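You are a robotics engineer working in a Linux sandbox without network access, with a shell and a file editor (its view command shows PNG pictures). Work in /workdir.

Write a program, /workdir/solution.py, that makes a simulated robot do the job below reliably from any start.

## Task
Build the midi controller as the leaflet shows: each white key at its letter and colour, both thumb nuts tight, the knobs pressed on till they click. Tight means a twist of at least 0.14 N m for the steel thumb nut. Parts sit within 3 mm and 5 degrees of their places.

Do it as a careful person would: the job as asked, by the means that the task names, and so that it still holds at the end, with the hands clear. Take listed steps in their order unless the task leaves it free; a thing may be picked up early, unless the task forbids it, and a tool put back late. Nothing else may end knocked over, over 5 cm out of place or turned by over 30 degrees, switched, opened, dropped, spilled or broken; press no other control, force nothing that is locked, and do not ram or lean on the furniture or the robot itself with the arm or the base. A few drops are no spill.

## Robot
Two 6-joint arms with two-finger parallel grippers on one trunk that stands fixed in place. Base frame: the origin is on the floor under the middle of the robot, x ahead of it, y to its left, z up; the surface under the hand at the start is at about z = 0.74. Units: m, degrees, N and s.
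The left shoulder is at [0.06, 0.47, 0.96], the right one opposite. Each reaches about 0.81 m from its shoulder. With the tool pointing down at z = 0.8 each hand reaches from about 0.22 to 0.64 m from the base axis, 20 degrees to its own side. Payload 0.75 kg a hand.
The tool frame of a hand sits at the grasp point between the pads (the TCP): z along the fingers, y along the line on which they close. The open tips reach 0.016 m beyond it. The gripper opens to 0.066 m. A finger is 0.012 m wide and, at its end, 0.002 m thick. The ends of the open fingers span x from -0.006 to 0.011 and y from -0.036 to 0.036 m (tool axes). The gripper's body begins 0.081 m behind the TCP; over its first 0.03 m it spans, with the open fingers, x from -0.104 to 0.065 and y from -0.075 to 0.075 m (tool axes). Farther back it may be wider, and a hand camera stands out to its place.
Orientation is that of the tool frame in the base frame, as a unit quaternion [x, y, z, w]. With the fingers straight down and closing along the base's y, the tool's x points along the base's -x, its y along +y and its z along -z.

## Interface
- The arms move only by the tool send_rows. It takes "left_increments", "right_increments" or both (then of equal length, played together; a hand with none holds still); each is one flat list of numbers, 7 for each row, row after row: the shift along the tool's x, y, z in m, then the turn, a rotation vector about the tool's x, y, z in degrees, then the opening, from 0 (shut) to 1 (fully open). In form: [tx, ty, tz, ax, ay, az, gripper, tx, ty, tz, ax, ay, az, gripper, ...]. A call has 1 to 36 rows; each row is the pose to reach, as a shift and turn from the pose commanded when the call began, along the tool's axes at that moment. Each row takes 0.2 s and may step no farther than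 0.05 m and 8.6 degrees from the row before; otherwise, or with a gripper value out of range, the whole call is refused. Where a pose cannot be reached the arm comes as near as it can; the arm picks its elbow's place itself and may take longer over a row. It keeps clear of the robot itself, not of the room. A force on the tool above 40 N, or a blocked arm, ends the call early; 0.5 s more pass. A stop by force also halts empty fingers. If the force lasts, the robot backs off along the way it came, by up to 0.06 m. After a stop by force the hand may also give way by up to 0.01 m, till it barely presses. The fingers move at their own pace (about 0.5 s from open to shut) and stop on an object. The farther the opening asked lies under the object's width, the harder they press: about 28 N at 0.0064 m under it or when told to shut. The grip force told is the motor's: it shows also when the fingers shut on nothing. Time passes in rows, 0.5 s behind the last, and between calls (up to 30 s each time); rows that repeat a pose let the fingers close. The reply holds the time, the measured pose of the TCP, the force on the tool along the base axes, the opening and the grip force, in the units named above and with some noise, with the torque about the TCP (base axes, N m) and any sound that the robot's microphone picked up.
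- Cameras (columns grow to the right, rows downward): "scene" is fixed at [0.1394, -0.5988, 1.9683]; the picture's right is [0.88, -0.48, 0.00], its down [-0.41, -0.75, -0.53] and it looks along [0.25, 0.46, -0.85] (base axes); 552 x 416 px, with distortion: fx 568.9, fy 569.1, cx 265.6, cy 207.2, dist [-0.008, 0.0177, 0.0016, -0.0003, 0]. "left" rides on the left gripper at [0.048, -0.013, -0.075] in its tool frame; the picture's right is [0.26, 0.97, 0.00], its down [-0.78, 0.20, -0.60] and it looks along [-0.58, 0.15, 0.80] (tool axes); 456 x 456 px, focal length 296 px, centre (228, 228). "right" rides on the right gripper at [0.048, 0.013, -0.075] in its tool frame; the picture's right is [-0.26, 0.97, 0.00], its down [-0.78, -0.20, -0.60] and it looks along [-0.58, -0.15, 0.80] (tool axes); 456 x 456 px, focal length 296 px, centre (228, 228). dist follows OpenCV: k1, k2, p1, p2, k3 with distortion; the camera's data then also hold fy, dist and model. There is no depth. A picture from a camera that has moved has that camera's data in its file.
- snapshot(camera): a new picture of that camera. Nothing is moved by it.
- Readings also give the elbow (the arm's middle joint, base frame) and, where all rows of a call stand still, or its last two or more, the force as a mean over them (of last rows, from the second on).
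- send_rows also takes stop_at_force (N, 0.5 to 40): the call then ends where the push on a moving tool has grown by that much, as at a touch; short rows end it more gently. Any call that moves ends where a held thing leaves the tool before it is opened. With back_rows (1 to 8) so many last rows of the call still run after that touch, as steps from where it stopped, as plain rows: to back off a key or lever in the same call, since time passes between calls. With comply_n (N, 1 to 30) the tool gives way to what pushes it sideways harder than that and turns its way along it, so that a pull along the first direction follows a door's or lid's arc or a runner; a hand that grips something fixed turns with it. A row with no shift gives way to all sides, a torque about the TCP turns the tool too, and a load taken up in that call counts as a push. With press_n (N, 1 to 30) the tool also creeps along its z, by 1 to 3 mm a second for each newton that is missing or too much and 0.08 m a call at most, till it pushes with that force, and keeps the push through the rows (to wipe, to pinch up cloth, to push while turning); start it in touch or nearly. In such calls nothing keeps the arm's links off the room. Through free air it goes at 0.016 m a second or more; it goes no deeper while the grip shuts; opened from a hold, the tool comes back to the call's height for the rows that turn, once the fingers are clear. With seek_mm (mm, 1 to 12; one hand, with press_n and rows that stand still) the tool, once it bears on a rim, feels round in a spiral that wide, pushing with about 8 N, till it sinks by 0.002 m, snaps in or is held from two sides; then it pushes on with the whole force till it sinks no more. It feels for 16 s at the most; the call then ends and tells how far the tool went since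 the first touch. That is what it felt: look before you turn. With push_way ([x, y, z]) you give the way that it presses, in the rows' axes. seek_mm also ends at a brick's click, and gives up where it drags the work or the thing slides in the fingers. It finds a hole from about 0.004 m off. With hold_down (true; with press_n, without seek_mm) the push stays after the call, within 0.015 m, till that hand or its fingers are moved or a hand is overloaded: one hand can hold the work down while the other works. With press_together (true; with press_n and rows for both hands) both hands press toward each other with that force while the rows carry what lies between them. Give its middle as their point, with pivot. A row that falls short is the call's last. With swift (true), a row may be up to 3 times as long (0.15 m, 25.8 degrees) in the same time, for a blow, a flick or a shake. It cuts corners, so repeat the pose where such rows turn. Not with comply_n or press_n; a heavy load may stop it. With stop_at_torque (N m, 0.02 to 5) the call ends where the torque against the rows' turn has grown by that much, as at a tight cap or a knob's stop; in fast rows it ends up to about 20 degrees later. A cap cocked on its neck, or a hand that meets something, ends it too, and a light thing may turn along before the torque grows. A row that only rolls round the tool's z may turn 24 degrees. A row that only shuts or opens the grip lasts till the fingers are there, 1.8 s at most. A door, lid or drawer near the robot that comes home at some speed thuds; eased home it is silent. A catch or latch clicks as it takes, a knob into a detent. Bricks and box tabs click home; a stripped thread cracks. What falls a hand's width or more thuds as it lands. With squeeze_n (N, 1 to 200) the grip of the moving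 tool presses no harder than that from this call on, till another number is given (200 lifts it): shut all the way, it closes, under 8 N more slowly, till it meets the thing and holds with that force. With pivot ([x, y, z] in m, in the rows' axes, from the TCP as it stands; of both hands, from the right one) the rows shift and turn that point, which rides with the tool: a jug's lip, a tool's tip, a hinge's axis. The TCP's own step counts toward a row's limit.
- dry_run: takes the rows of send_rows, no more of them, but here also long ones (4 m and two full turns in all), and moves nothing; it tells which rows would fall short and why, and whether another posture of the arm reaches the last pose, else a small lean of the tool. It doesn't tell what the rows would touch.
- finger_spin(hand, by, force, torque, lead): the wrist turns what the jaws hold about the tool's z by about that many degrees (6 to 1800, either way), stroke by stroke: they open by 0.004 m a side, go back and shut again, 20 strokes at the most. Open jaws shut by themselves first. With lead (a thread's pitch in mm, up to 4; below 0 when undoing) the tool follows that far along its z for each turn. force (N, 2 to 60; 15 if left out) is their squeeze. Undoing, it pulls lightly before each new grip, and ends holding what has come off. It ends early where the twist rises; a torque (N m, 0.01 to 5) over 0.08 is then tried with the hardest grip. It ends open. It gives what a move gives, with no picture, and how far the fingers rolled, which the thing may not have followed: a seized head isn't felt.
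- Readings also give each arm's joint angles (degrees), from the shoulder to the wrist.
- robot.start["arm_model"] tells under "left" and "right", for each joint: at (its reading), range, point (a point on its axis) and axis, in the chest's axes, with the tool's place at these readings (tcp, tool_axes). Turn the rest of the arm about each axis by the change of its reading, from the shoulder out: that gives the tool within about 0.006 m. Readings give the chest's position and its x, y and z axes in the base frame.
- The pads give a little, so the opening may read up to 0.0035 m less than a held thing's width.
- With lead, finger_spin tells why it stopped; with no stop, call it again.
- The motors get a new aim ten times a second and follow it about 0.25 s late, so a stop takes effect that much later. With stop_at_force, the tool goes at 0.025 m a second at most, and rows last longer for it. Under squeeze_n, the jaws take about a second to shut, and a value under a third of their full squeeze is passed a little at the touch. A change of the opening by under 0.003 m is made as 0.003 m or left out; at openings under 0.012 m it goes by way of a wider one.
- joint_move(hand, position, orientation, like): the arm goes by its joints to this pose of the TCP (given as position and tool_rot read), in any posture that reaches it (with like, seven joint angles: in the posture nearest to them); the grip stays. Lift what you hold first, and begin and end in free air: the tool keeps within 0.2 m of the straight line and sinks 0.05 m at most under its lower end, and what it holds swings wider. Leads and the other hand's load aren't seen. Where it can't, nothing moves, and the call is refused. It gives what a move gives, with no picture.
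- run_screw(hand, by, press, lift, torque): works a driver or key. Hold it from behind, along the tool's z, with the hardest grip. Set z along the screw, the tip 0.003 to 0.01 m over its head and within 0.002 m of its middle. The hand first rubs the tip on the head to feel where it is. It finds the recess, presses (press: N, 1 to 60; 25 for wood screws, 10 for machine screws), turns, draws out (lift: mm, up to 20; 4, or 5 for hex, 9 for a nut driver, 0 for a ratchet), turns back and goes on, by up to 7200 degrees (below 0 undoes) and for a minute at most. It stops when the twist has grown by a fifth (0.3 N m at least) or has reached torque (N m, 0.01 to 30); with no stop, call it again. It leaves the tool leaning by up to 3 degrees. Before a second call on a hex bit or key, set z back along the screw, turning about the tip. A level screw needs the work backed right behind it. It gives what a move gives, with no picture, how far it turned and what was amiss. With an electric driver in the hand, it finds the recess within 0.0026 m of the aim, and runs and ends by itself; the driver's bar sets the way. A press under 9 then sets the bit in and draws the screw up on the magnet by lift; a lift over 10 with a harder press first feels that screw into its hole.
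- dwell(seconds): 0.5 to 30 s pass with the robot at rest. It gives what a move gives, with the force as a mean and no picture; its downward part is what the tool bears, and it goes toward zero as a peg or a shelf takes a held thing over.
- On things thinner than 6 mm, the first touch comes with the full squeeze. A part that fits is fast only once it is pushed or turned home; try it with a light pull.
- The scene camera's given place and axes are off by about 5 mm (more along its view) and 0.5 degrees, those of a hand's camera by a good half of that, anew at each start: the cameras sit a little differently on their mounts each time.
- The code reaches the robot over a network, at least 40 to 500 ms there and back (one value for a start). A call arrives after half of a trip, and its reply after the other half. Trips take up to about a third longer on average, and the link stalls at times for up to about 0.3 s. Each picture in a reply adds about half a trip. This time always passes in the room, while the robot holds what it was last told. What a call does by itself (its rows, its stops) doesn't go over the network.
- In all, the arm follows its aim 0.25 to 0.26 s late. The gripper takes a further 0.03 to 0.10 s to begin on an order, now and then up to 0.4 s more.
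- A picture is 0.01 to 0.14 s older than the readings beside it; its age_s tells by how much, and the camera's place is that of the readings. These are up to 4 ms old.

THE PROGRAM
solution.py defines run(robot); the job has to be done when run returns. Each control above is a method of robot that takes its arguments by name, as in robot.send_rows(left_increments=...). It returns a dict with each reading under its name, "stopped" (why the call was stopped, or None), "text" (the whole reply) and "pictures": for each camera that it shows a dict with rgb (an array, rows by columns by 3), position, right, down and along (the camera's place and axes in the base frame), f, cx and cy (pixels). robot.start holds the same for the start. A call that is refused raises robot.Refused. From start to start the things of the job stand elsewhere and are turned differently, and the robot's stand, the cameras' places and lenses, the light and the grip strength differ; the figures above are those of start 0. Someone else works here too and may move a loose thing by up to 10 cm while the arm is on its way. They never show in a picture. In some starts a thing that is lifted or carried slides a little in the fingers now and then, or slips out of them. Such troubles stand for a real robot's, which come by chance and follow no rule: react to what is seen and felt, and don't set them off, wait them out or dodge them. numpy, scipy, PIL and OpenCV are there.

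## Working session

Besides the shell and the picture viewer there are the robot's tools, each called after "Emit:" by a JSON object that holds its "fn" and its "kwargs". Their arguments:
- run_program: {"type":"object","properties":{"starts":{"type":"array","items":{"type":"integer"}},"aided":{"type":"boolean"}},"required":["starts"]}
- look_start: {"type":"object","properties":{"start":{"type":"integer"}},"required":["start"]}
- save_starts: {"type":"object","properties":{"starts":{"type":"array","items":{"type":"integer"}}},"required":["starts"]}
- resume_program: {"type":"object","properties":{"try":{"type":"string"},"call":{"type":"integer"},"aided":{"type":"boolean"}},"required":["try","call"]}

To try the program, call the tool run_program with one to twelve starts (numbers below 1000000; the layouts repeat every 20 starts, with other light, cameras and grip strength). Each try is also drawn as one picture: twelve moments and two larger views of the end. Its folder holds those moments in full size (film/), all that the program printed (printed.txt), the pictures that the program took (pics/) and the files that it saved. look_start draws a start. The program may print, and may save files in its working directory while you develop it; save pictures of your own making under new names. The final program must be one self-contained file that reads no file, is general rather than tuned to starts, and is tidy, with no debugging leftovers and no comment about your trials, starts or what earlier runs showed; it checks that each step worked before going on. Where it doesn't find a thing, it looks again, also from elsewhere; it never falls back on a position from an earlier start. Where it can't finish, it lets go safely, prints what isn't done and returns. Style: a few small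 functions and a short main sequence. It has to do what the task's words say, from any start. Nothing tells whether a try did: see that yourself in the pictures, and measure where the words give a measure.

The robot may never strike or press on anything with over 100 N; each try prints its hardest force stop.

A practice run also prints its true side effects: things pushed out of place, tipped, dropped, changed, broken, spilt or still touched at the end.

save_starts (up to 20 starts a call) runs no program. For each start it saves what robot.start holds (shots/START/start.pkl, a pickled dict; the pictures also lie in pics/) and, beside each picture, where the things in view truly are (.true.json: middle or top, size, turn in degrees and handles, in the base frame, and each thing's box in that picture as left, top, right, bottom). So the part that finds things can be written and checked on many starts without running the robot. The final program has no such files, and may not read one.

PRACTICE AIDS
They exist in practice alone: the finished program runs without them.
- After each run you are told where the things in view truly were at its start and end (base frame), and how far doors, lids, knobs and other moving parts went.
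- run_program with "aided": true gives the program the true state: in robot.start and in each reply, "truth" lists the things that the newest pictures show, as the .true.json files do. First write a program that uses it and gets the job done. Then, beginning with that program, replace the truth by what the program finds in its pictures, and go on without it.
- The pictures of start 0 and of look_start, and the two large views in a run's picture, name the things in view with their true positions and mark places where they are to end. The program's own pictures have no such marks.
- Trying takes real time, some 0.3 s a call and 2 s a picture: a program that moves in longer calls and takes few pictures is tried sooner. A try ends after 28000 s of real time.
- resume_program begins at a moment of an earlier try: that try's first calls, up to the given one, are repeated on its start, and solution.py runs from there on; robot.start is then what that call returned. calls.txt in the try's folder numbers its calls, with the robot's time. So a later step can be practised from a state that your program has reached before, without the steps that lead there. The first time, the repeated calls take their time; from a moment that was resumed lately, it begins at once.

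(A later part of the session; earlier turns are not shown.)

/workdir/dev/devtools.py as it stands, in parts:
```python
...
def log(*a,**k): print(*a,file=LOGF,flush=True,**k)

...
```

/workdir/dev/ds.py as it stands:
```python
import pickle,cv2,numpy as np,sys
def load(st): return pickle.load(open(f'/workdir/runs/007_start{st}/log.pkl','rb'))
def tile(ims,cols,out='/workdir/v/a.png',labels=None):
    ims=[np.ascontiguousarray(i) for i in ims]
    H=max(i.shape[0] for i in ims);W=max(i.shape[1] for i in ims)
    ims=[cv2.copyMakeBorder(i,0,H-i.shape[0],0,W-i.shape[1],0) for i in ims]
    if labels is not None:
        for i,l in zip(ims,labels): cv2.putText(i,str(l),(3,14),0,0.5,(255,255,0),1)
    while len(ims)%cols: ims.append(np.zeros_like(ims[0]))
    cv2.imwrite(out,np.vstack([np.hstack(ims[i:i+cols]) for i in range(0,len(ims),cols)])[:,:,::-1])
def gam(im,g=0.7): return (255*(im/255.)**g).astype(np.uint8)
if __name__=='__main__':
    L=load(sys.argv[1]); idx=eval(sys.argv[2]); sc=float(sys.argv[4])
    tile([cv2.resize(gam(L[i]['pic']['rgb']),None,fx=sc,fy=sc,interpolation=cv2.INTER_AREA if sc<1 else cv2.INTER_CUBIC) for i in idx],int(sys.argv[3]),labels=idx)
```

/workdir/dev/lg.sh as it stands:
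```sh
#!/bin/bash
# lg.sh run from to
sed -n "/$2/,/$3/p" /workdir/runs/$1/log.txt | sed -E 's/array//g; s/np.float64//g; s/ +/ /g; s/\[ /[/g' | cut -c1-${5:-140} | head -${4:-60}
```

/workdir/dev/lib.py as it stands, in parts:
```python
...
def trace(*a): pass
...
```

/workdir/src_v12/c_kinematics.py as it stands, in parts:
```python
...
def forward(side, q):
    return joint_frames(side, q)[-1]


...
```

```bash
cd /workdir; python3 - <<'E'
import re,glob
# stats on nut 'end' misses (z) for the first attempts
for f in sorted(glob.glob('runs/03[016]_*/log.txt')):
    L=open(f).read().split('\n');cur=None;out=[]
    for l in L:
        if l.startswith('MOVE'):
            if cur and out: print(f.split('/')[1],cur,out)
            cur=l[5:27] if 'nut' in l and 'seat' in l else None;out=[]
        elif cur and l.startswith('  end'):
            n=re.findall(r'-?\d+\.?\d*(?:e-?\d+)?',l.replace('np.float64',''));out.append(tuple(round(float(x),1) for x in n))
        elif cur and l.startswith('  feel'): out.append('f')
        elif cur and l.startswith('  seat'):
            n=re.findall(r'-?\d+\.?\d*(?:e-?\d+)?',l.replace('np.float64',''));out.append(('seat',round(float(n[-1]),1)))
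        elif cur and l.startswith('MISHAP'): out.append('M')
E
```

```text
030_start40 left thumb nut left [2 [(-0.1, 0.8, 1.1, 4.4), ('seat', 6.0)]
030_start40 right thumb nut right  [(-0.2, -0.3, 1.1, 4.3), ('seat', 4.5)]
030_start41 left thumb nut left [2 ['M', ('seat', 0.0)]
030_start41 left thumb nut left [0 [(0.9, -0.8, 3.5, 2.2), (-0.7, 0.2, 3.1, 2.6), ('seat', 3.8)]
030_start41 right thumb nut right  [(1.3, 0.4, 7.7, 4.0), (0.2, -0.3, 2.5, 3.9), ('seat', 4.3)]
030_start43 left thumb nut left [1 [(0.7, -0.9, 8.4, 3.6), (-0.0, 0.0, 2.8, 3.6), ('seat', 5.3)]
030_start43 right thumb nut right  [(-0.7, -0.1, 1.1, 4.1), ('seat', 5.0)]
030_start44 left thumb nut left [1 [(-0.2, 0.3, 2.0, 4.3), ('seat', 5.2)]
030_start44 right thumb nut right  [(-0.3, -0.1, 1.3, 4.5), ('seat', 5.5)]
030_start45 left thumb nut left [2 [(-0.4, 0.6, 2.8, 4.1), ('seat', 4.8)]
030_start45 right thumb nut right  [(-0.3, -0.6, 2.7, 3.4), ('seat', 4.5)]
030_start47 left thumb nut right [ [(2.2, 1.1, 9.1, 3.7), (1.5, 0.9, 8.2, 3.7), (0.9, -0.5, 2.6, 3.5), ('seat', 6.0)]
030_start47 right thumb nut right  [(-0.6, -0.0, 1.0, 6.2), ('seat', 5.0)]
030_start50 left thumb nut left [2 [(0.1, 0.6, 1.2, 4.6), ('seat', 5.9)]
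030_start50 right thumb nut right  [(0.3, -0.3, 2.2, 3.8), ('seat', 4.8)]
030_start53 left thumb nut right [ [(-0.1, -0.4, 2.2, 3.1), ('seat', 6.4)]
030_start53 right thumb nut right  [(0.2, 0.1, 1.3, 4.5), ('seat', 4.8)]
030_start54 left thumb nut left [2 [(-0.4, 0.0, 0.6, 4.2), ('seat', 7.1)]
030_start54 right thumb nut right  [(0.1, -0.4, 2.7, 3.4), ('seat', 4.8)]
030_start55 left thumb nut right [ [(1.8, 2.2, 7.8, 4.3), (-1.0, -0.7, 1.4, 4.3), ('seat', 5.3)]
030_start55 right thumb nut right  [(1.0, -0.2, 6.3, 5.5), (1.1, 0.1, 6.0, 5.7), (-0.7, 0.7, 0.1, 5.7), ('seat', 4.2)]
030_start59 left thumb nut right [ [(-0.3, -0.1, 1.0, 5.1), ('seat', 4.9)]
030_start59 right thumb nut right  [(-0.3, -0.1, 0.8, 5.6), ('seat', 4.9)]
030_start66 left thumb nut left [1 [(2.0, -1.6, 8.1, 3.5), (0.8, -0.6, 7.8, 3.5), (0.7, 0.2, 1.8, 3.5), ('seat', 5.4)]
030_start66 right thumb nut right  [(-0.1, -0.1, 1.0, 5.0), ('seat', 5.2)]
031_start49 left thumb nut left [1 ['f', (-0.3, 0.0, 1.5, 5.3), ('seat', 5.0)]
031_start49 right thumb nut right  [(0.1, 0.0, 0.6, 5.7), ('seat', 5.3)]
031_start51 left thumb nut left [2 [(0.1, 0.4, 1.5, 3.4), ('seat', 5.2)]
031_start51 right thumb nut right  [(0.1, -0.4, 1.6, 4.1), ('seat', 4.8)]
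031_start52 left thumb nut left [2 [(-0.3, 0.1, 1.6, 3.5), ('seat', 6.8)]
031_start52 right thumb nut right  ['M', ('seat', 0.0)]
031_start52 right thumb nut right  ['f', 'f', 'f', 'f', 'f', 'f', 'f', (0.8, 0.6, 7.9, 5.3), 'f', 'f', 'f', (-0.5, -1.2, 1.9, 5.3), ('seat', 4.6)]
031_start56 left thumb nut left [2 [(-0.2, 0.5, 0.8, 5.4), ('seat', 5.0)]
031_start56 right thumb nut right  [(-0.4, -0.2, 1.4, 4.1), ('seat', 5.1)]
031_start57 left thumb nut right [ ['f', 'f', 'f', (0.1, -0.1, 2.2, 3.9), ('seat', 5.0)]
031_start57 right thumb nut right  [(-0.6, -0.2, 1.2, 4.7), ('seat', 3.5)]
031_start60 left thumb nut left [3 ['f', (0.2, 0.0, 1.5, 4.1), ('seat', 5.3)]
031_start60 right thumb nut right  [(-0.1, -0.4, 1.9, 4.9), ('seat', 4.8)]
031_start62 left thumb nut right [ [(0.3, -0.2, 1.7, 4.6), ('seat', 5.8)]
031_start62 right thumb nut right  [(-0.5, -0.2, 2.5, 4.9), ('seat', 3.9)]
031_start68 left thumb nut right [ ['f', 'f', 'f', 'f', 'f', 'f', 'f', (1.9, 2.1, 7.5, 3.9), (-0.1, -0.5, 1.3, 3.6), ('seat', 6.3)]
031_start68 right thumb nut right  [(0.3, -0.0, 1.3, 4.6), ('seat', 4.7)]
031_start70 left thumb nut left [2 [(-0.0, 0.3, 1.1, 3.9), ('seat', 6.5)]
031_start70 right thumb nut right  ['f', 'f', 'f', 'f', 'f', 'f', 'f', (2.1, 0.9, 6.7, 3.4), 'f', 'f', 'f', 'f', (1.1, 0.1, 2.4, 3.4), ('seat', 4.6)]
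031_start74 left thumb nut left [2 ['f', 'f', (-0.6, -0.1, 1.2, 3.8), ('seat', 6.3)]
031_start74 right thumb nut right  ['f', 'f', 'f', (0.0, -0.1, 1.7, 4.1), ('seat', 4.7)]
031_start78 left thumb nut right [ ['f', (0.0, 0.2, 0.9, 5.9), ('seat', 4.0)]
031_start78 right thumb nut right  [(-0.2, -0.2, 0.8, 6.2), ('seat', 5.1)]
036_start100 left thumb nut left [2 [(-0.7, 0.0, 2.0, 3.7), ('seat', 5.6)]
036_start100 right thumb nut right  [(0.0, -0.1, 0.1, 4.8), ('seat', 4.7)]
036_start101 left thumb nut left [1 [(-0.1, -0.0, 0.8, 5.2), ('seat', 5.4)]
036_start101 right thumb nut right  [(-0.1, -0.6, 2.5, 3.6), ('seat', 4.2)]
036_start103 left thumb nut left [1 ['f', (-0.8, 0.3, 2.0, 3.8), ('seat', 4.9)]
036_start103 right thumb nut right  ['f', 'f', (-0.9, -0.4, -0.5, 6.6), ('seat', 5.0)]
036_start104 left thumb nut left [1 ['f', 'f', 'f', 'f', 'f', 'f', 'f', (-1.4, 2.8, 4.7, 3.4), 'f', 'f', 'f', 'f', 'f', 'f', 'f', (3.5, 1.8, 5.7, 4.1), 'f', 'f', 'f', 'f', 'f', 'f', 'f', (1.9, 1.0, 6.3, 3.3), 'M', ('seat', 4.2), ('seat', 5.0)]
036_start104 right thumb nut right  [(0.0, -0.1, 1.3, 4.2), ('seat', 4.6)]
036_start106 left thumb nut left [1 ['f', (-0.5, 0.3, 1.4, 4.2), ('seat', 5.4)]
036_start106 right thumb nut right  ['f', (-0.0, 0.2, 2.8, 4.7), ('seat', 4.9)]
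036_start107 left thumb nut left [1 ['f', 'f', (0.1, 0.3, 2.5, 3.9), ('seat', 5.1)]
036_start107 right thumb nut right  ['f', (0.1, 1.0, 2.2, 6.2), ('seat', 5.2), 'M', ('seat', -1.1), ('seat', -1.2)]
036_start108 left thumb nut left [1 [(0.6, 0.2, 3.7, 4.3), 'M', 'M', 'M', 'M', 'M', 'M', 'M', 'M', 'M', 'M', 'M']
036_start108 left thumb nut left [1 ['M', ('seat', 0.4), ('seat', 5.7)]
036_start108 left thumb nut left [1 [(0.1, 0.2, 2.0, 4.3), ('seat', 5.6)]
036_start108 right thumb nut right  [(0.2, -0.1, 0.9, 5.7), ('seat', 4.7)]
036_start110 left thumb nut left [2 [(-0.5, 0.5, 1.8, 4.1), ('seat', 5.9)]
036_start110 right thumb nut right  [(-0.3, -0.7, 1.2, 4.6), ('seat', 4.9)]
036_start111 left thumb nut left [1 [(-0.3, 0.1, 4.3, 3.5), (0.0, -0.1, 3.9, 3.8), 'f', 'f', 'f', 'f', 'f', 'f', 'f', (2.4, -2.6, 7.0, 7.7), 'f', 'f', 'f', 'f', 'f', 'f', 'f', (2.0, -1.0, 8.4, 6.8), 'f', (0.6, -1.3, 1.9, 7.0), ('seat', 3.1)]
036_start111 right thumb nut right  [(-0.1, -0.3, 0.3, 6.0), ('seat', 3.7)]
036_start112 left thumb nut left [2 [(-0.3, 0.4, 1.0, 4.2), ('seat', 5.8)]
036_start112 right thumb nut right  ['f', 'f', 'f', 'f', (-0.5, -0.5, 1.0, 4.8), ('seat', 4.9)]
036_start113 left thumb nut right [ ['f', 'f', 'f', (-0.6, -0.2, 1.2, 4.5), ('seat', 6.1)]
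036_start113 right thumb nut right  [(-0.4, -0.2, 0.9, 5.3), ('seat', 4.6)]
036_start114 left thumb nut left [2 ['f', 'f', (-0.2, -0.0, 2.2, 3.7), ('seat', 7.7)]
036_start114 right thumb nut right  [(-0.2, -0.3, 3.2, 3.3), ('seat', 4.2)]
```

```bash
cd /workdir; dev/lg.sh 036_start104 "MOVE left thumb nut left" "^STROKE" 200 260 | grep -v refused | head -32 | cut -c1-260; cat dev/devtools.py 2>/dev/null | head -80; ls dev
```

```text
MOVE left thumb nut left [1.79 0. 5. ] 25 1 seat t 1318.0
 part left thumb nut 0.99 0.99 39 [0.46 -0.74 -0.56 -0.07 0.05 -0. ]
 shot 108 fetch left thumb nut
settle 2 [0.41 -0.5 0.69 0.39 -0.5 0.74]
 grip 19.2 [-0.96 0.41 1.85 -0.03 0.24 -0.18]
 held 0.97 26 [0.04 -0.14 1.26 -0.04 -0.03 -0.01] w 19.2
 case 0.62 530 (([-0.63, -0.61, -0.03, -0.1 , 0.05, 0.11]), (-0.8))
 pin 0.99 15 [-0.32 0.86]
 miss [-15.96 13.89 35.27]
 shot 109 hover left thumb nut
settle 11 [-3.76 3.24 -4.28]
 sink [-3.64 3.12 1.95] [-3.8 4.1 4.1]
 feel [-3.53 3.02 1.95] [1.1 -0.3 4.2]
 feel [-3.34 3.06 1.65] [-18.9 12.7 8.8]
 feel [-2.17 3.21 1.54] [-19.3 12.3 9. ]
 feel [-2. 3.16 1.64] [-9.6 5.6 6.2]
 feel [-1.8 3.17 1.74] [0.5 -1.5 3.3]
 feel [-1.82 2.97 1.86] [5.8 -2.6 2.5]
 feel [-1.82 3.07 1.67] [-14.6 10.6 5.9]
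 sink [-1.58 2.94 4.77] [-12.8 8.5 9.5]
 held 0.99 26 [0.19 -0.14 1.4 -0.04 -0.11 -0.01] w 18.6
 end [-1.44 2.81 4.71] drop 3.3716012811255496
 shot 110 end left thumb nut
 held 0.99 27 [0.2 -0.16 1.32 -0.05 -0.09 -0.01] w 18.6
 case 0.62 301 (([-4.12, 11.26, 1.1 , -0.17, 0.06, 7.49]), (0.3))
 pin 0.0 0 [1. 0.]
 miss [0.47 1.17 -3.76]
 shot 111 hover left thumb nut
 SAID 1217 ['left hand out of reach, approached as far as the arm can: row 1 (row 1: joint 6 at its end (1 is at the shoulder); short by 0.021 m and 1.0 degrees)']
 SAID 1219 ['left hand out of reach, approached as far as the arm can: row 1 (row 1: joint 6 at its end (1 is at the shoulder); short by 0.001 m and 7.0 degrees)']
 SAID 1220 ['left hand out of reach, approached as far as the arm can: row 1 (row 1: joint 6 at its end (1 is at the shoulder); short by 0.001 m and 7.0 degrees)']
 SAID 1221 ['left hand out of reach, approached as far as the arm can: row 1 (row 1: joint 6 at its end (1 is at the shoulder); short by 0.002 m and 7.0 degrees)']
import pickle,time,base64,zlib
np.set_printoptions(suppress=True,precision=2,linewidth=170)
def pack(v): return dict(rgb=v.rgb.astype(np.uint8),camera=v.camera,covered=np.packbits(v.covered),q=v.q,tool=v.tool,side=v.arm.side,mat=v.arm.mat_colour,mount=v.arm.mount)
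def save(name,x): pickle.dump(x,open(name+'.pkl','wb'))
SHOTS=[]
def shot(view,items,tag=''):
    im=cv2.resize((255*(view.rgb/255)**0.7).astype(np.uint8),None,fx=1.5,fy=1.5,interpolation=cv2.INTER_CUBIC)
    for k,(shape,T) in enumerate(items):
        rows=view.edges(shape,T,[o for o in items if o[0] is not shape])
        if len(rows):
            for p in (view.project(rows,T)[0]+0.5)*1.5-0.5: cv2.circle(im,tuple((p*16).round().astype(int)),10,[(0,255,255),(255,255,0),(255,0,255),(0,255,0)][k%4],-1,cv2.LINE_AA,4)
    cv2.putText(im,tag,(5,20),0,0.6,(255,255,0),2);SHOTS.append(tag);save('v%03d'%len(SHOTS),pack(view)|dict(rgb=cv2.imencode('.png',view.rgb.astype(np.uint8))[1],items=[T for _,T in items],tag=tag,opening=view.arm.opening,in_hand=view.arm.in_hand,truth=view.arm.robot.truth));log('  shot',len(SHOTS),tag);cv2.imwrite('s%03d.jpg'%len(SHOTS),im[...,::-1],[1,88])
LOGF=open('log.txt','w') if __name__!='__main__' else None
def log(*a,**k): print(*a,file=LOGF,flush=True,**k)

class Counted:
    """Counts calls; keeps truth."""
    def __init__(s,robot,n=0,start=None): s.robot,s.n,s.start,s.Refused,s.truth,s.last,s.clock=robot,n,start or robot.start,robot.Refused,None,None,0
    def __getattr__(s,name):
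        def f(**k):
            s.n+=1;r=getattr(s.robot,name)(**k);s.last=name;s.clock=r.get('clock')
            extra=[l for l in r['text'].split('\n') if not l.startswith(('left_','right_','clock','chest')) and name!='snapshot' and 'joints allow' not in l and 'stops so far' not in l]
            if extra: log('  SAID',s.n,extra)
            if name=='snapshot': s.truth=r.get('truth')
            return r
        return f
ARMKEYS='camera_biases base mount zero calibrated mat_colour grip gripped in_hand width parked commanded planned synced q opening force'.split()
def state_of(b):
    return dict(n=b.robot.n,before=b.before and (pack(b.before[0])|dict(rgb=cv2.imencode('.png',b.before[0].rgb.astype(np.uint8))[1]),b.before[1]),case=b.case,home=b.home,ground=b.ground,bare=b.bare,parts=[{k:v for k,v in vars(p).items() if k in('T','seated','fast')} for p in b.parts],
           arms=[{k:getattr(a,k) for k in ARMKEYS}|dict(held=a.held and b.parts.index(a.held),reply={k:v for k,v in a.reply.items() if k not in('pictures','truth','arm_model')}) for a in b.arms])
def checkpoint(b,tag):
    save('ck_'+tag.replace(' ','_').replace('#','s'),state_of(b));save('trace',TRACE);log('CHECKPOINT',tag,b.robot.n,'cpu',round(time.process_time()))
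def dev_bench(robot):
    if 'STATES' not in globals() or robot.start['clock']<1: return Bench(Counted(robot))
    STATE=min(STATES,key=lambda S:abs(max(a['reply']['clock'] for a in S['arms'])-robot.start['clock'])+sum(norm(np.array(max((a['reply'] for a in S['arms']),key=lambda r:r['clock'])[s+'_joint angles'])-robot.start[s+'_joint angles']) for s in SIGN))
    st=dict(robot.start);st['pictures']={s:dict(right=[1,0,0],down=[0,1,0],along=[0,0,1],position=[0,0,0]) for s in SIGN};st['stopped']=None
    b=Bench(Counted(robot,STATE['n'],st))
    for k in('case','home','ground','bare'): setattr(b,k,STATE[k])
    if STATE.get('before'):
        d,c=STATE['before'];v=View(cv2.imdecode(d['rgb'],1),d['camera'],np.unpackbits(d['covered'])[:456*456].reshape(456,456)>0);v.tool=d['tool'];v.q=d['q'];v.arm=b.arms[d['side']=='right'];b.before=v,c
    for p,d in zip(b.parts,STATE['parts']): vars(p).update(d)
    for a,d in zip(b.arms,STATE['arms']): vars(a).update(d);a.camera_biases=a.camera_biases or [d['camera_bias']];a.held=None if d['held'] is None else b.parts[d['held']]
    return b
TRACE=[]
def trace(a,kind,q):
    r=a.reply;s=a.side
    TRACE.append(dict(kind=kind,side=s,n=getattr(a.robot,'n',0),call=getattr(a.robot,'last',None),t=getattr(a.robot,'clock',0),q=q,aim=inverse(s,a.commanded) if hasattr(a,'commanded') else q,planned=getattr(a,'planned',q),F=a.force,M=r[s+'_moment'],w=a.opening,g=r[s+'_gripper_force']))
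def said(a): return [l for l in a.reply['text'].split('\n') if not l.startswith(('left_','right_','clock','chest'))]
SIG={(0.3344, 0.1139, 0.9953): 0, (0.3335, 0.1171, 1.0508): 1, (0.2883, 0.015, 1.0469): 2, (0.2776, 0.0818, 1.0841): 3, (0.342, 0.0878, 1.0338): 4, (0.3756, 0.1818, 1.0033): 5, (0.3418, 0.0884, 1.0255): 6, (0.35, 0.0401, 0.9662): 7, (0.3459, 0.0703, 1.0095): 8, (0.3408, 0.0925, 1.0078): 9, (0.3715, 0.1916, 1.0103): 10, (0.3274, 0.1335, 1.0185): 11, (0.3791, 0.1758, 0.9992): 12, (0.2857, 0.042, 1.0352): 13, (0.3362, 0.1101, 1.0368): 14, (0.3455, 0.0722, 1.023): 15, (0.28, 0.0715, 1.0535): 16, (0.3472, 0.0633, 0.9918): 17, (0.3449, 0.0767, 1.0289): 18, (0.3511, 0.0257, 0.9658): 19}
def which(robot): return SIG[min(SIG,key=lambda s:norm(np.array(s)-robot.start["left_position"]))]
a1.py
a2.py
a3.py
a4.py
a5.py
a6.py
b1.pkl
b1.py
b2.py
b3.py
b4.py
b5.py
b6.py
b7.py
b8.py
b9.py
base.py
bench0.pkl
bench1.pkl
bench13.pkl
bench14.pkl
bench15.pkl
bench18.pkl
bench2.pkl
bench4.pkl
bench6.pkl
bench8.pkl
c1.py
c2.py
c3.py
c4.py
c5.py
c6.py
c7.py
c8.py
cal.pkl
casem.py
d1.py
d2.py
d3.py
d4.py
d5.py
d6.py
devtools.py
ds.py
e1.py
e2.py
e3.py
e4.py
e5.py
e6.py
ed.py
ends.py
ev.sh
exp.py
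f1.py
f2.py
fake.py
jm.py
k1.py
k2.py
k3.py
k4.py
k5.py
k6.py
k7.py
kin.py
lg.sh
lib.py
m1.py
m10.py
m2.py
m3.py
m4.py
m5.py
m6.py
m7.py
m9.py
mk.sh
mkr.sh
mont.py
p1.py
plot.py
py
q1.py
q2.py
res.py
s1.py
s2.py
s3.py
sh.py
sh2.py
sk.py
st.py
state.py
state1.py
state2.py
t1.py
t10.py
t2.py
t3.py
t4.py
t5.py
t6.py
t7.py
t8.py
t9.py
truth.pkl
undef.py
x1.py
x2.py
x3.py
x4.py
x5.py
x6.py
x7.py
x8.py
x9.py
```

```bash
cd /workdir; cat src/h_plan.py; grep -n "class Part" -A60 src/d_kit.py | head -130
```

```text
# ---------------------------------------------------------------- choosing grips


def strain(stretches, spare=14):
    """The cost of reaching this far, with so much of the arm's length kept for corrections."""
    return np.where(stretches < FULL_STRETCH - spare, np.maximum(stretches - 545, 0) ** 2 / 1500, np.inf)


def stance(bench, arm, part, tool, width, T, drop=0, spare=14, rough=False):
    """The best way to have the tool (in the part's frame) on the part at T, or up to drop over it: the cost and the part's pose.
    With rough, the hand may lean against the part's own axes and the fingertips may graze what lies beside it."""
    def cost(S):
        U = T @ S @ tool
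        return strain(stretch(arm.side, inv(arm.base) @ U), spare) + 8 * U[2, 1] ** 2 + (arm.joints(U)[5] / 400) ** 2 + 10 * (1 - S[2, 2])
    pads = pose(at=(tool @ PADS)[:3, 3])
    leans = [pads @ turn('x', angle) @ inv(pads) for angle in (-26, -13, 13, 26) if rough and not part.round]
    ways = [(cost(S), T @ S) for S in part.turns + leans if (T @ S @ tool)[2, 2] < -0.55]
    for price, way in sorted(ways, key=lambda way: way[0]):
        if price < 8 and arm.reaches(way @ tool) and arm.free(vantage(way @ tool)):
            for z in np.arange(0, drop + 0.1, 1.0):
                if bench.clear(hand_shape(round(width + 7)), shift(z=z + 3 * rough) @ way @ tool, part, 1 - 2 * rough):
                    return price + 0.05 * z, shift(z=z) @ way
    return np.inf, None


def holds(bench, part, T, drop=0, rough=False):
    """The cost of each arm and grip that can hold the part at T."""
    costs = {(arm, grip): stance(bench, arm, part, grip.T, grip.width, T, drop, rough=rough)[0] + grip.cost / 2
             for arm in bench.arms for grip in part.grips}
    return {hold: cost for hold, cost in costs.items() if np.isfinite(cost)}


def free_spots(bench, part, rest):
    """Poses in which the part, turned by rest, would lie on bare, even ground with room round it."""
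    taken, (length, width, _) = heights(bench.others(part), 2) > 0, np.ptp(part.corners, axis=0)
    bare = cv2.morphologyEx(bench.bare.astype(np.uint8), cv2.MORPH_CLOSE, np.ones((2, 2), np.uint8)) > 0
    if part.T is not None and apply(part.T, part.corners)[:, 2].min() < MAT_Z + 4:
        bare |= heights([(part.shape, part.T)], 4) > 0
    spots, margin = [], 4 if rest[2, 2] > 0.9 else 25
    for yaw, z in itertools.product(range(0, 360, 15 if not part.round else 360 if rest[2, 2] > 0.9 else 45), (MAT_Z, TABLE_Z)):
        room, foot = stencil(length, width + 8, yaw) < 5, stencil(0.7 * length + 2 * margin, width + 2 * margin, yaw) < 0
        free = cv2.erode((~taken & (bare | (bench.ground < z))).astype(np.uint8), room.astype(np.uint8), borderValue=0)
        free &= cv2.erode((bench.ground == z).astype(np.uint8), foot.astype(np.uint8), borderValue=0)
        free &= cv2.erode((bench.ground <= z).astype(np.uint8), room.astype(np.uint8))
        lying = turn('z', yaw) @ resting(part, rest, z)
        spots += [shift(x, y) @ lying for x, y in GRID[::4, ::4][free[::4, ::4] > 0]]
    return np.array(spots).reshape(-1, 4, 4)


def reach_costs(part, spots, options):
    """For each spot, what each of the options (arm and grip, with a cost of its own) would cost there, going by reach alone."""
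    costs = np.full((len(spots), len(options)), np.inf)
    for k, ((arm, grip), cost) in enumerate(options.items()):
        for tool in (S @ grip.T for S in part.turns):
            if (spots[0] @ tool)[2, 2] < -0.55 and abs(spots[0] @ tool)[2, 1] < 0.2:
                stretches = norm(spots[:, :3] @ tool @ (0, 0, -HAND, 1) - apply(arm.base, shoulder(arm.side)))
                costs[:, k] = np.minimum(costs[:, k], cost + strain(stretches + 2))
    return costs


def stopover(bench, part, stages, liking, rest=np.eye(4), drop=0):
    """A free spot that suits one hold of each stage, and the hold of the first stage for it."""
    spots = free_spots(bench, part, rest)
    if not len(spots) or not all(stages):
        return None
    costs = [reach_costs(part, spots, options) for options in stages]
    total = sum(c.min(1) for c in costs) + liking(spots[:, :3, 3])
    for radius in range(18, 120, 2):
        k = total.argmin()
        if not np.isfinite(total[k]):
            break
        chosen = [next((hold for hold in (list(options)[i] for i in np.argsort(c[k])[:40] if np.isfinite(c[k, i]))
                        if stance(bench, hold[0], part, hold[1].T, hold[1].width + 4, spots[k], drop)[1] is not None), None)
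                  for options, c in zip(stages, costs)]
        if all(chosen):
            return *chosen[0], spots[k]
        total[(norm(spots[:, :3, 3] - spots[k, :3, 3]) < radius) & (spots[:, :3, 1] @ spots[k, :3, 1] > 0.93)] = np.inf
    return None


def lay_down(bench, part, takes):
    """A move that lays a round part on its side where a hand can then stand it up."""
    onward = {(arm, grip): grip.cost for arm in bench.arms for grip in part.grips if grip.upright}
    return stopover(bench, part, [takes, onward], lambda at: norm(at[:, :2] - (370, 0)) / 100, turn('y', 90))


def meeting(bench, giver, part, tool, width):
    """A pose of the part in the air where the other hand can take it by its top from the giver, and that hand's grip."""
    taker = bench.partner(giver)
    grips = [grip for grip in part.grips if grip.upright and apply(grip.T, HAND_POINTS[:4])[:, 2].min() > 25]
    for grip in sorted(grips, key=lambda grip: abs(grip.T[:3, 2] @ tool[:3, 2]) + grip.cost / 4):
        other, a, b = shift(z=-5) @ grip.T, tool[:3, 2], grip.T[:3, 2]
        if abs(a @ b) < 0.5 and not hand_shape(round(width)).touches(hand_shape(round(grip.width + 12)), inv(tool) @ other, 10):
            turned = pose(Rotation.align_vectors([(0, 0, -1), (0, SIGN[giver.side], 0)], [a + b, a - b])[0].as_matrix())
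            T = shift(350, 0, MAT_Z + 100) @ turned @ pose(at=-(tool + other)[:3, 3] / 2)
            T = shift(z=max(0, MAT_Z + 75 - apply(T, part.corners)[:, 2].min())) @ T
            if giver.reaches(T @ tool, 10) and taker.reaches(T @ other, 10):
                return T, other, grip.width
    return None


def best_move(bench, part, takes, puts):
    for slack in ({'black': 1, 'nut': 1, 'knob': 1}.get(part.kind, 2), np.inf):
        good = {hold: cost for hold, cost in puts.items() if cost < min(puts.values()) + slack}
        direct = [hold for hold in takes if hold in good]
        if direct:
            return *min(direct, key=lambda hold: takes[hold] + good[hold]), 'seat'
        move = stopover(bench, part, [takes, good], lambda at: norm(at - bench.case[:3, 3]) / 200)
        if move:
            return move
    if part.round:
        return lay_down(bench, part, takes)
    return next(((arm, grip, 'hand') for arm, grip in sorted(takes, key=takes.get) if meeting(bench, arm, part, grip.T, grip.width)), None)


def plan_move(bench, part):
    """The next move on the part's way to its seat: the arm, the grip and the goal, which is the seat, a spot on the table
    where it changes grips, or the other hand."""
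    puts = {hold: cost for hold, cost in holds(bench, part, bench.case @ part.seat, part.drop).items() if hold[1].upright}
    if not puts:
        raise Mishap(f'the place of the {part.name} is out of reach')
    return best_move(bench, part, holds(bench, part, part.T), puts) or best_move(bench, part, holds(bench, part, part.T, rough=True), puts)


def plan_shove(bench, part):
    """An arm, a pose of its shut fingers behind the part, and a level shift by which they push it to where it can be gripped."""
    for wanted, distance, angle in itertools.product((20, 1), (30, 55, 80), range(0, 360, 45 if part.round else 90)):
        way = spot_under(part, part.T) @ turn('z', angle)
        rear, _, low = apply(inv(way) @ part.T, part.corners).min(0)
        there, push = pose(at=distance * way[:3, 0]) @ part.T, (distance + 12) * way[:3, 0]
        if not (on_table(bench.ground, apply(there, part.middle), 25) and bench.clear(part.shape, shift(z=4) @ there, part, -2)
                and len(holds(bench, part, there, rough=True)) >= wanted):
            continue
        for pitch, yaw, flip, arm in itertools.product((0, 15, 30, 40), range(0, 360, 30), (1, 0), bench.arms):
            start = way @ shift(rear - 12, 0, low + 4) @ turn('z', yaw) @ Grip((0, 0, 0), 0, pitch, flip).T
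            tools = [pose(at=share * push) @ start for share in (0, 0.5, 1)]
            if all(arm.reaches(tool, 12) and bench.clear(hand_shape(0), tool, part if k else None, -2) for k, tool in enumerate(tools)):
                return arm, start, push
    raise Mishap(f'there is no way to bring the {part.name} to its place')


def plan_aside(bench, part, case):
    """The move that takes the part to one side of the table, if possible to where it is handy for the case at that pose."""
    def liking(at):
        return abs(abs(at[:, 1]) - 370) / 40 + abs(at[:, 0] - 420) / 100
    takes = holds(bench, part, part.T) or holds(bench, part, part.T, rough=True)
    return stopover(bench, part, [takes, holds(bench, part, case @ part.seat)], liking) or stopover(bench, part, [takes], liking)


153:class Part:
154-    """seat is the part's place in the case and T where it is now, if that is known. holes go over pins that begin entry above the
155-    seat, and it may be let go up to drop above it. Each of sites is a place to grip: the fingertips, the width and a cost."""
156-
157-    def __init__(self, name, kind, shape, colour, seat, holes, entry, drop, sites):
158-        self.name, self.kind, self.shape, self.colour, self.seat = name, kind, shape, colour, seat
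159-        self.holes, self.entry, self.drop = lifted(holes, 0), entry, drop
160-        self.round, self.proud = kind in ('nut', 'knob'), {'nut': 5.2, 'knob': 1.5}.get(kind, 0)
161-        self.turns = [turn('z', angle) for angle in range(0, 360, 15 if self.round else 360)]
162-        if self.round:  # best held so that the camera looks straight down on the pin
163-            self.grips = [Grip(np.add(tips, (pitch / 14, 0, 0)), width, pitch, flip, abs(pitch + (22, -22)[flip]) / 25)
164-                          for tips, width, _ in sites for pitch in range(0, 51, 5) for flip in (0, 1)]
165-            self.grips += odd_grips(shape, [turn('y', 90), turn('x', 180)], [0.55])
166-        else:
167-            self.grips = [Grip(tips, width, pitch, flip, cost + 0.3 * (1 - flip))
168-                          for tips, width, cost in sites for pitch in range(-48, 49, 6) for flip in (0, 1)]
169-            for grip in self.grips:  # a camera low over the part sees little and may touch it
170-                grip.cost += max(0, 62 - apply(grip.T, (48, 0, -75))[2]) / 12
171-            self.grips += odd_grips(shape, [turn('x', 90), turn('x', -90)], [0.2, 0.5, 0.8])
172-            self.grips += odd_grips(shape, [turn('x', 180)], [0.2, 0.5, 0.8], 6 if kind == 'strip' else 2)  # a flat thing rolls in the jaws
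173-        self.corners = np.vstack(shape.corners)
174-        self.middle = (self.corners.min(0) + self.corners.max(0)) / 2
175-        spots = np.random.default_rng(0).uniform(self.corners.min(0) - 5, self.corners.max(0) + 5, (3000, 3))
176-        self.inside, self.halo = spots[shape.contains(spots, -1.2)][:120], spots[shape.contains(spots, 5) & ~shape.contains(spots, 2.5)][:300]
177-        self.T, self.seated, self.fast = None, False, not self.round
178-
179-    def shun(self, grip, cost):
180-        """Adds to the cost of all grips near this one."""
181-        for other in self.grips:
182-            other.cost += cost * (norm(other.T[:3, 3] - grip.T[:3, 3]) < 8 and other.T[:3, 2] @ grip.T[:3, 2] > 0.9)
183-
184-
185-def white_key(letter):
186-    _, _, y0, y1 = WHITE_KEYS[letter]
187-    sites = [((x, 0, 9.5), 22.1, cost) for x, cost in ((-60, 0.4), (-48, 0.1), (-35, 0))]
188-    sites += [((x, (y0 + y1) / 2, 9.5), y1 - y0, cost) for x, cost in ((-12, 0.1), (15, 0.2), (45, 0.5))]
189-    return Part(letter + ' key', 'white', white_key_shape(letter), 'white', shift(HINGE_X - HOLE_X, label_y(letter), KEY_BED),
190-                [(HOLE_X, (y0 + y1) / 2), (-20, 0)], HINGE_TIP - KEY_BED, 12, sites)
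191-
192-
193-def kit():
194-    """The parts in the leaflet's order."""
195-    across = turn('z', -90)
196-    rail = shift(STUD_X, 0, CHEEK_TOP) @ across
197-    parts = [Part('contact strip', 'strip', strip_shape(), 'strip', shift(-22.5, 0, 10.7) @ across, [(-60, 0), (60, 0), (0, 0)], CHEEK_TOP - 10.7, 4,
198-                  [((x, 0, 2.3), 20, (x / 50) ** 2) for x in range(-60, 61, 20)] + [((x, 0, 5.5), 15.7, 5) for x in (-40, 0, 40)])]
199-    parts += [white_key(letter) for letter in WHITE_KEYS]
200-    parts += [Part(name + ' key', 'black', black_key_shape(), 'black', shift(HINGE_X - 38.9, y, KEY_BED), [(38.9, 0), (-30, 0)], HINGE_TIP - KEY_BED, 4,
201-                   [((x, 0, 17.5), 9.8, cost) for x, cost in ((-36, 2.4), (-20, 0.1), (-3, 0))] + [((25, 0, 5), 11.6, 0.3)])
202-              for name, y in BLACK_KEYS.items()]
203-    parts += [Part('control rail', 'rail', rail_shape(), 'blue', rail, [(-STUD_Y, 0), (STUD_Y, 0), (0, 0)], STUD_TIP - CHEEK_TOP, 6,
204-                   [((x, 0, 2), 46, (x / 45) ** 2) for x in range(-75, 76, 15)])]
205-    parts += [Part(side + ' thumb nut', 'nut', round_shape([(7, 0, 5), (10, 5, 16)], (0, 16)), 'steel', rail @ shift(STUD_Y * SIGN[side], 0, RAIL_TOP),
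206-                   [(0, 0)], STUD_TIP - CHEEK_TOP - RAIL_TOP, 4, [((0, 0, 5), 20, 0)]) for side in SIGN]
207-    parts += [Part(colour + ' knob', 'knob', round_shape([(9, 0, KNOB_TOP)], (0,)), colour, rail @ shift(x, SHAFT_Y, RAIL_TOP + 2.5),
208-                   [(0, 0)], SHAFT_TIP - RAIL_TOP - 2.5, 4, [((0, 0, 5), 18, 0)]) for colour, x in SHAFTS.items()]
209-    return parts
210-
211-
```

```bash
cd /workdir; cat dev/lib.py | head -60; cat > /tmp/a.py <<'E'
from lib import *
import pickle
T=pickle.load(open('/workdir/runs/036_start104/trace.pkl','rb'))
for t in T:
    if t['side']=='left' and 1150<t['n']<1222 and t['kind']=='reply': print(t['n'],t['call'][:5],t['q'].round(1),t['aim'].round(1),forward('left',t['q'])[:3,3].round(1),np.round(t['F']))
E
dev/py /tmp/a.py
```

```text
import glob,pickle,sys,os,time
for _f in sorted(glob.glob('/workdir/src/*.py')):
    if os.path.basename(_f)<os.environ.get('UPTO','z'): exec(compile(open(_f).read(),_f,'exec'))
from ds import load,tile,gam
np.set_printoptions(suppress=True,precision=2,linewidth=170)
def given(p): return pose(Rotation.from_matrix(np.array([p['right'],p['down'],p['along']]).T).as_matrix(),np.array(p['position'])*1000)
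def nominal_mount(side):
    s={'left':-1,'right':1}[side]
    return shift(48.2,12.75*s,-74.6)@turn('z',-90+14.85*s)@turn('x',36.68)@turn('z',180)
def draw(view,items,sc=2,others=(),mask=False):
    im=cv2.resize(gam(view.rgb.astype(np.uint8)),None,fx=sc,fy=sc,interpolation=cv2.INTER_CUBIC)
    if mask:
        m=cv2.resize(view.covered.astype(np.uint8),None,fx=sc,fy=sc); cv2.drawContours(im,cv2.findContours(m,cv2.RETR_LIST,cv2.CHAIN_APPROX_NONE)[0],-1,(255,0,255),1)
    for k,(shape,T) in enumerate(items):
        rows=view.edges(shape,T,others)
        if not len(rows): continue
        uv,n,_=view.project(rows,T)
        for p in (uv+0.5)*sc-0.5: cv2.circle(im,tuple((p*16).round().astype(int)),12,[(0,255,255),(255,255,0),(255,0,255),(0,255,0)][k%4],-1,cv2.LINE_AA,4)
    return im
def bundle(make,P,free,obs,iters=3,prior=3.0,bloom=True,verbose=True,reaches=(4,2)):
    """obs: list of dict(view,T,others,spread[,prior]); refines geometry P[free] with per-view poses eliminated."""
    P=dict(P);P0=dict(P)
    for it in range(iters):
        S=make(P);Sd=[]
        for k in free:
            Q=dict(P);Q[k]+=1e-3;Sd.append(make(Q))
        n=len(free)+1;H=np.zeros((n,n));g=np.zeros(n);E=[];sh=[]
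        for o in obs:
            v=o['view'];sp=o.get('spread',[10,10,10,3,3,3]);f=fit(v,S,o['T'],o.get('prior',o['T']),sp,o.get('others',()),reaches=reaches);o['T']=f.T;o['fit']=f
            if not f.count: continue
            eye=apply(inv(f.T),v.camera[:3,3]);allr=S.outline(eye)
            rows,found,normal,w=f.found
            idx=np.array([np.argmin(norm(allr[:,:6]-r[:6])) for r in rows])
            uv,nn,m=v.project(allr[idx],f.T);e=((found-uv)*normal).sum(1);J=np.einsum('ni,nij->nj',normal,m)
            G=np.zeros((len(e),n))
            for j,sd in enumerate(Sd):
                a=sd.outline(eye)
                if len(a)==len(allr): G[:,j]=((v.project(a[idx],f.T)[0]-uv)*normal).sum(1)/1e-3
            if bloom:
                c=v.colours(np.stack([found+1.5*normal,found-1.5*normal],1)).mean(2);G[:,-1]=(c[:,1]-c[:,0])/(c.sum(1)+20)*2
            A=np.linalg.inv(J.T@(J*w[:,None])+np.diag(1/np.array(sp,float)**2));B=J.T@(G*w[:,None])
            H+=G.T@(G*w[:,None])-B.T@A@B;g+=G.T@(w*e)-B.T@A@(J.T@(w*e)-gap(o.get('prior',f.T),f.T)/np.array(sp,float)**2);E.append(np.sqrt((w*e*e).sum()/w.sum()));sh.append(f.share)
        H+=np.eye(n)/prior**2;g[:-1]-=np.array([P[k]-P0[k] for k in free])/prior**2
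        d=np.linalg.solve(H,g)
        for k,x in zip(free,d): P[k]+=x
    sd=np.sqrt(np.diag(np.linalg.inv(H)))
    if verbose: print('rms',np.mean(E).round(3),'share',np.mean(sh).round(3),'bloom',d[-1].round(2),' '.join(f'{k}={P[k]:.2f}'+(f'({s:.1f})' if s>0.1 else '') for k,s in zip(free,sd)))
    return P
_L={}
def dsview(st,i,margin=4):
    if 'cal' not in _L: _L['cal']=pickle.load(open('/workdir/dev/cal.pkl','rb'))
    if st not in _L: _L[st]=load(st)
    c=_L['cal'][st,i];e=_L[st][i]
    v=View(e['pic']['rgb'],c['cam'],finger_mask(c['mount'],e['read'][e['side']+'_gripper_width']*1000,margin));v.cal=c;v.truth=e['truth'];return v
def plan_view(v,T,xr,yr,res,grid=10):
    """picture of plane z=0 of T; x to the right, y up"""
    X,Y=np.meshgrid(np.arange(xr[0],xr[1],res),np.arange(yr[1],yr[0],-res))
    uv=pixel(apply(inv(v.camera)@T,np.dstack([X,Y,0*X]))).astype(np.float32)
    im=gam(np.clip(cv2.remap(v.rgb,uv,None,cv2.INTER_CUBIC),0,255))
    for x in np.arange(np.ceil(xr[0]/grid)*grid,xr[1],grid):
1151 send_ [  59.1   47.7   68.4  -23.    46.9 -117.6] [  59.1   45.5   67.5  -23.2   47.  -117.9] [414.6 -10.9 805.6] [ 2. -2. -4.]
1152 send_ [ 54.6  43.7  66.5 -16.5  50.7 -70.3] [ 54.3  41.5  65.5 -16.4  50.8 -69.9] [443.4   7.  850. ] [ 1. -2. -3.]
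1153 send_ [ 49.4  43.8  66.  -10.9  49.1 -12.6] [ 49.1  43.2  65.4 -10.6  49.3 -12.4] [476.1  28.9 849.8] [ 1. -1.  2.]
1154 send_ [44.1 43.8 65.4 -4.5 48.4 44.4] [43.9 41.6 64.6 -4.7 48.1 44.9] [506.8  54.1 852.3] [-1.  0. -4.]
1155 send_ [ 38.9  43.6  64.7   1.2  47.6 101.7] [ 38.7  41.3  63.9   1.3  47.2 102.2] [537.9  80.5 860.3] [-1.  0. -2.]
1156 send_ [ 33.7  43.3  64.3   7.2  46.4 158.7] [ 33.5  41.1  63.3   7.2  46.3 159.4] [568.  109.5 868.3] [ 0. -2. -3.]
1157 send_ [ 33.2  43.3  64.1   7.7  46.6 166.2] [ 33.1  41.8  63.5   7.9  46.3 166.3] [570.9 112.8 869.2] [-3.  3. -2.]
1159 joint [ 34.3  49.2  58.5   7.5  46.2 166.9] [ 34.4  48.9  56.7   7.6  46.4 167.2] [578.   93.7 841.5] [-8.  7. -0.]
1160 joint [ 34.1  50.1  58.3   8.2  44.6 166.6] [ 33.2  49.8  58.    7.9  44.7 166.5] [581.8  91.9 835.6] [-1. -3.  3.]
1161 dwell [ 34.1  50.3  58.4   8.4  44.6 166.4] [ 33.2  49.8  58.    7.9  44.7 166.5] [580.9  92.5 832.4] [ 0. -2.  2.]
1162 joint [ 34.2  50.   57.4   7.4  46.8 167. ] [ 33.9  47.4  56.4   7.1  46.6 167.5] [580.4  94.1 839.2] [ 0. -0. -4.]
1163 joint [ 33.1  50.4  57.4   7.   45.5 167.1] [ 32.7  49.9  57.6   7.4  44.9 166.8] [590.9 103.6 836.6] [ 0. -1.  4.]
1164 dwell [ 33.1  50.3  57.6   7.   45.3 167.1] [ 32.7  49.9  57.6   7.4  44.9 166.8] [591.  103.6 836.5] [ 1. -0.  4.]
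1165 joint [ 33.9  49.8  57.6   7.6  46.5 167. ] [ 34.1  47.4  56.6   7.6  46.3 167.3] [582.   95.8 839.9] [ 0.  0. -4.]
1166 joint [ 33.4  50.3  57.8   7.8  45.  167. ] [ 32.9  49.9  57.9   7.8  44.6 166.6] [588.   99.  836.2] [ 1. -1.  7.]
1167 dwell [ 33.5  50.3  57.9   7.7  44.9 167. ] [ 32.9  49.9  57.9   7.8  44.6 166.6] [587.6  98.7 835.8] [ 2. -4.  5.]
1168 joint [ 33.7  50.1  57.3   7.7  46.8 167. ] [ 34.2  47.4  56.7   7.5  46.3 167.2] [583.6  97.9 838.5] [ 1. -1. -4.]
1169 joint [ 33.4  50.2  57.9   7.9  44.8 166.6] [ 33.   49.9  57.9   7.8  44.6 166.4] [588.2  99.3 836.5] [-0. -1.  7.]
1170 dwell [ 33.3  50.2  57.9   7.9  44.8 166.6] [ 33.   49.9  57.9   7.8  44.6 166.4] [588.3  99.3 836.5] [-1. -0.  7.]
1171 joint [ 33.9  50.   57.6   7.5  46.6 167. ] [ 34.3  47.5  56.8   7.5  46.3 167.2] [582.   96.9 838. ] [ 1.  0. -4.]
1172 joint [ 33.6  50.2  57.9   7.5  44.8 167. ] [ 33.1  50.   58.    7.8  44.6 166.5] [587.   97.5 836.5] [-0. -1.  7.]
1173 dwell [ 33.6  50.2  58.    7.5  44.6 167. ] [ 33.1  50.   58.    7.8  44.6 166.5] [587.2  97.4 836.5] [ 1. -2.  7.]
1174 joint [ 33.9  49.8  57.9   7.6  46.2 166.9] [ 34.2  47.5  56.8   7.7  46.4 167.1] [581.8  96.2 838.5] [ 4. -1. -3.]
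1175 joint [ 33.5  50.1  58.1   8.2  44.8 166.3] [ 33.   50.1  58.1   8.   44.7 166.4] [586.3  97.7 836.4] [-2.  2.  8.]
1176 dwell [ 33.5  50.1  58.1   8.2  44.8 166.3] [ 33.   50.1  58.1   8.   44.7 166.4] [586.4  97.7 836.4] [-2. -1.  7.]
1177 joint [ 33.8  50.   57.9   7.1  46.2 167.6] [ 34.2  47.7  56.8   7.4  46.4 167.3] [582.6  98.1 836.8] [-0.  1. -4.]
1178 joint [ 33.6  50.2  57.9   8.1  44.8 166.5] [ 33.   50.2  58.    7.8  44.7 166.6] [586.4  97.  836.3] [ 0. -1.  9.]
1179 dwell [ 33.5  50.1  58.1   8.3  44.4 166.4] [ 33.   50.2  58.    7.8  44.7 166.6] [586.7  96.8 836.3] [-1. -1.  8.]
1180 joint [ 33.9  50.   57.7   7.5  46.8 167. ] [ 34.2  47.8  56.8   7.2  46.6 167.5] [581.4  97.5 837. ] [-1.  2. -3.]
1181 joint [ 33.7  50.3  57.7   7.3  45.  167.3] [ 33.   50.3  58.    7.5  44.9 166.8] [586.6  96.9 836.1] [ 0. -2. 10.]
1182 dwell [ 33.6  50.3  57.7   7.7  45.  167. ] [ 33.   50.3  58.    7.5  44.9 166.8] [586.8  96.9 836.2] [ 2. -2. 10.]
1183 joint [ 33.8  50.   57.7   7.1  46.8 167.4] [ 34.2  47.8  56.9   7.3  46.5 167.3] [582.   98.6 836.7] [ 0.  0. -4.]
1184 joint [ 33.6  50.2  58.1   8.   44.7 166.6] [ 33.   50.3  58.1   7.6  44.8 166.6] [586.3  97.3 835.9] [ 1. -2. 12.]
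1185 dwell [ 33.6  50.2  58.    8.   44.8 166.6] [ 33.   50.3  58.1   7.6  44.8 166.6] [586.4  97.3 836. ] [-1. -0.  9.]
1186 joint [ 33.8  50.   57.9   7.2  46.5 167.3] [ 34.1  47.8  57.    7.2  46.5 167.4] [582.2  98.8 836.6] [-1.  1. -4.]
1187 joint [ 33.7  50.1  58.1   7.4  44.8 167.2] [ 33.   50.4  58.2   7.5  44.8 166.7] [585.9  97.4 836.3] [-1. -1. 10.]
1188 dwell [ 33.6  50.1  58.2   7.7  44.6 167. ] [ 33.   50.4  58.2   7.5  44.8 166.7] [586.1  97.3 836.3] [-1. -1. 10.]
1189 joint [ 33.8  49.9  58.    7.2  46.4 167. ] [ 34.1  48.   56.9   7.2  46.6 167.3] [582.4  99.1 836.6] [-0.  0. -3.]
1190 joint [ 33.4  50.7  58.1   8.1  44.7 166.2] [ 32.9  50.5  58.1   7.6  44.9 166.6] [586.5  99.6 829.9] [ 4. -3.  4.]
1191 dwell [ 33.4  50.7  58.2   8.1  44.5 166.3] [ 32.9  50.5  58.1   7.6  44.9 166.6] [586.6  99.6 829.8] [ 2. -2.  6.]
1192 joint [ 33.5  50.6  57.7   7.3  46.6 166.9] [ 34.2  47.8  56.8   7.1  46.7 167.5] [583.  101.2 830.4] [ 4. -2. -7.]
1193 joint [ 33.5  50.6  57.9   7.6  46.3 166.6] [ 33.   50.4  58.    7.5  45.1 166.8] [583.2 101.2 829.8] [-5.  2.  8.]
1194 dwell [ 33.4  50.7  57.7   7.8  46.4 166.4] [ 33.   50.4  58.    7.5  45.1 166.8] [583.3 101.2 829.8] [-6.  3. 10.]
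1195 joint [ 33.5  50.3  58.6   7.6  45.3 166.8] [ 33.6  48.8  58.2   7.4  44.  167.4] [583.2 101.2 830. ] [-4.  4.  4.]
1196 joint [ 33.5  50.3  58.6   7.6  45.3 166.8] [ 33.7  48.5  58.7   7.4  43.8 167.4] [583.3 101.1 830. ] [ 1. -0.  4.]
1197 joint [ 33.6  50.4  58.5   7.1  45.4 167.6] [ 33.7  50.3  57.5   7.2  44.2 167.5] [583.4 101.  829.7] [-19.  13.   9.]
1198 joint [ 33.5  50.6  58.    7.2  45.6 167.2] [ 33.1  50.5  57.1   7.3  44.4 167. ] [584.6 101.1 829.6] [-19.  12.   9.]
1199 joint [ 33.5  50.7  57.9   7.4  45.7 167.1] [ 33.   49.8  57.4   7.5  44.3 166.8] [584.8 101.1 829.7] [-10.   6.   6.]
1200 joint [ 33.4  50.7  57.9   7.4  45.7 167.1] [ 32.9  48.8  58.2   7.6  44.  166.7] [585.  101.1 829.8] [ 0. -2.  3.]
1201 joint [ 33.5  50.4  58.6   7.3  44.8 167.4] [ 33.6  48.5  58.7   7.4  43.8 167.3] [584.8 101.  829.9] [ 6. -3.  2.]
1202 joint [ 33.5  50.4  58.7   7.3  44.7 167.5] [ 33.6  50.3  57.5   7.3  44.2 167.4] [584.8 101.1 829.7] [-15.  11.   6.]
1203 joint [ 33.5  50.3  58.8   7.3  44.5 167.4] [ 33.3  50.6  58.3   7.5  43.6 166.8] [585.  101.  829.5] [-13.   8.  10.]
1205 send_ [ 33.5  50.1  58.5   7.1  46.8 167.5] [ 33.5  47.1  57.4   7.   46.5 168. ] [580.3 103.8 830.5] [-1. -0. -8.]
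1206 send_ [ 33.   46.9  64.3   7.9  45.3 166.5] [ 33.1  41.5  64.    8.   46.  166.3] [569.1 116.7 831. ] [ 26. -16. -17.]
1208 joint [ 33.7  44.8  69.3   4.9  39.4 174.7] [ 35.2  42.8  69.1   3.3  40.  177.4] [567.4 119.  830.3] [13. -6. -3.]
1209 joint [ 33.6  44.7  69.6   4.9  38.9 174.9] [ 34.   43.8  69.6   3.6  38.4 176.8] [567.6 119.2 829.9] [ 2. -1.  6.]
1210 dwell [ 33.6  44.7  69.6   4.9  38.9 174.9] [ 34.   43.8  69.6   3.6  38.4 176.8] [567.6 119.2 829.9] [ 2. -1.  5.]
1212 send_ [ 33.8  44.3  69.8   4.7  39.3 175.2] [ 35.7  40.9  68.4   2.   39.9 179.4] [566.  118.9 833.2] [ 15.  -8. -11.]
1214 send_ [ 33.7  44.3  70.5   4.6  37.8 175.4] [ 34.6  43.5  69.6   2.2  38.2 178.9] [567.2 119.4 830.3] [ 4. -2.  2.]
1215 dwell [ 33.7  44.3  70.5   4.6  37.8 175.5] [ 34.6  43.5  69.6   2.2  38.2 178.9] [567.3 119.6 830.2] [ 3. -1.  2.]
1217 send_ [ 33.7  44.2  70.3   4.6  38.6 175.3] [  36.    41.    67.9    1.5   40.4 -179.9] [566.2 120.2 831.2] [ 4. -1. -9.]
1219 send_ [ 33.5  44.2  70.3   5.6  38.6 175.2] [ 35.6  41.8  68.3   1.5  39.8 -57.4] [566.4 120.3 831.3] [ 6. -3. -8.]
1220 send_ [ 33.3  44.2  70.3   6.6  38.7 175.1] [35.2 42.7 68.8  1.5 39.2 65.1] [566.5 120.5 831.4] [ 8. -4. -8.]
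1221 send_ [ 33.1  44.2  70.4   7.2  38.6 175.3] [ 34.8  43.5  69.2   1.6  38.6 179.9] [566.6 120.7 831.1] [ 8. -4. -9.]
```

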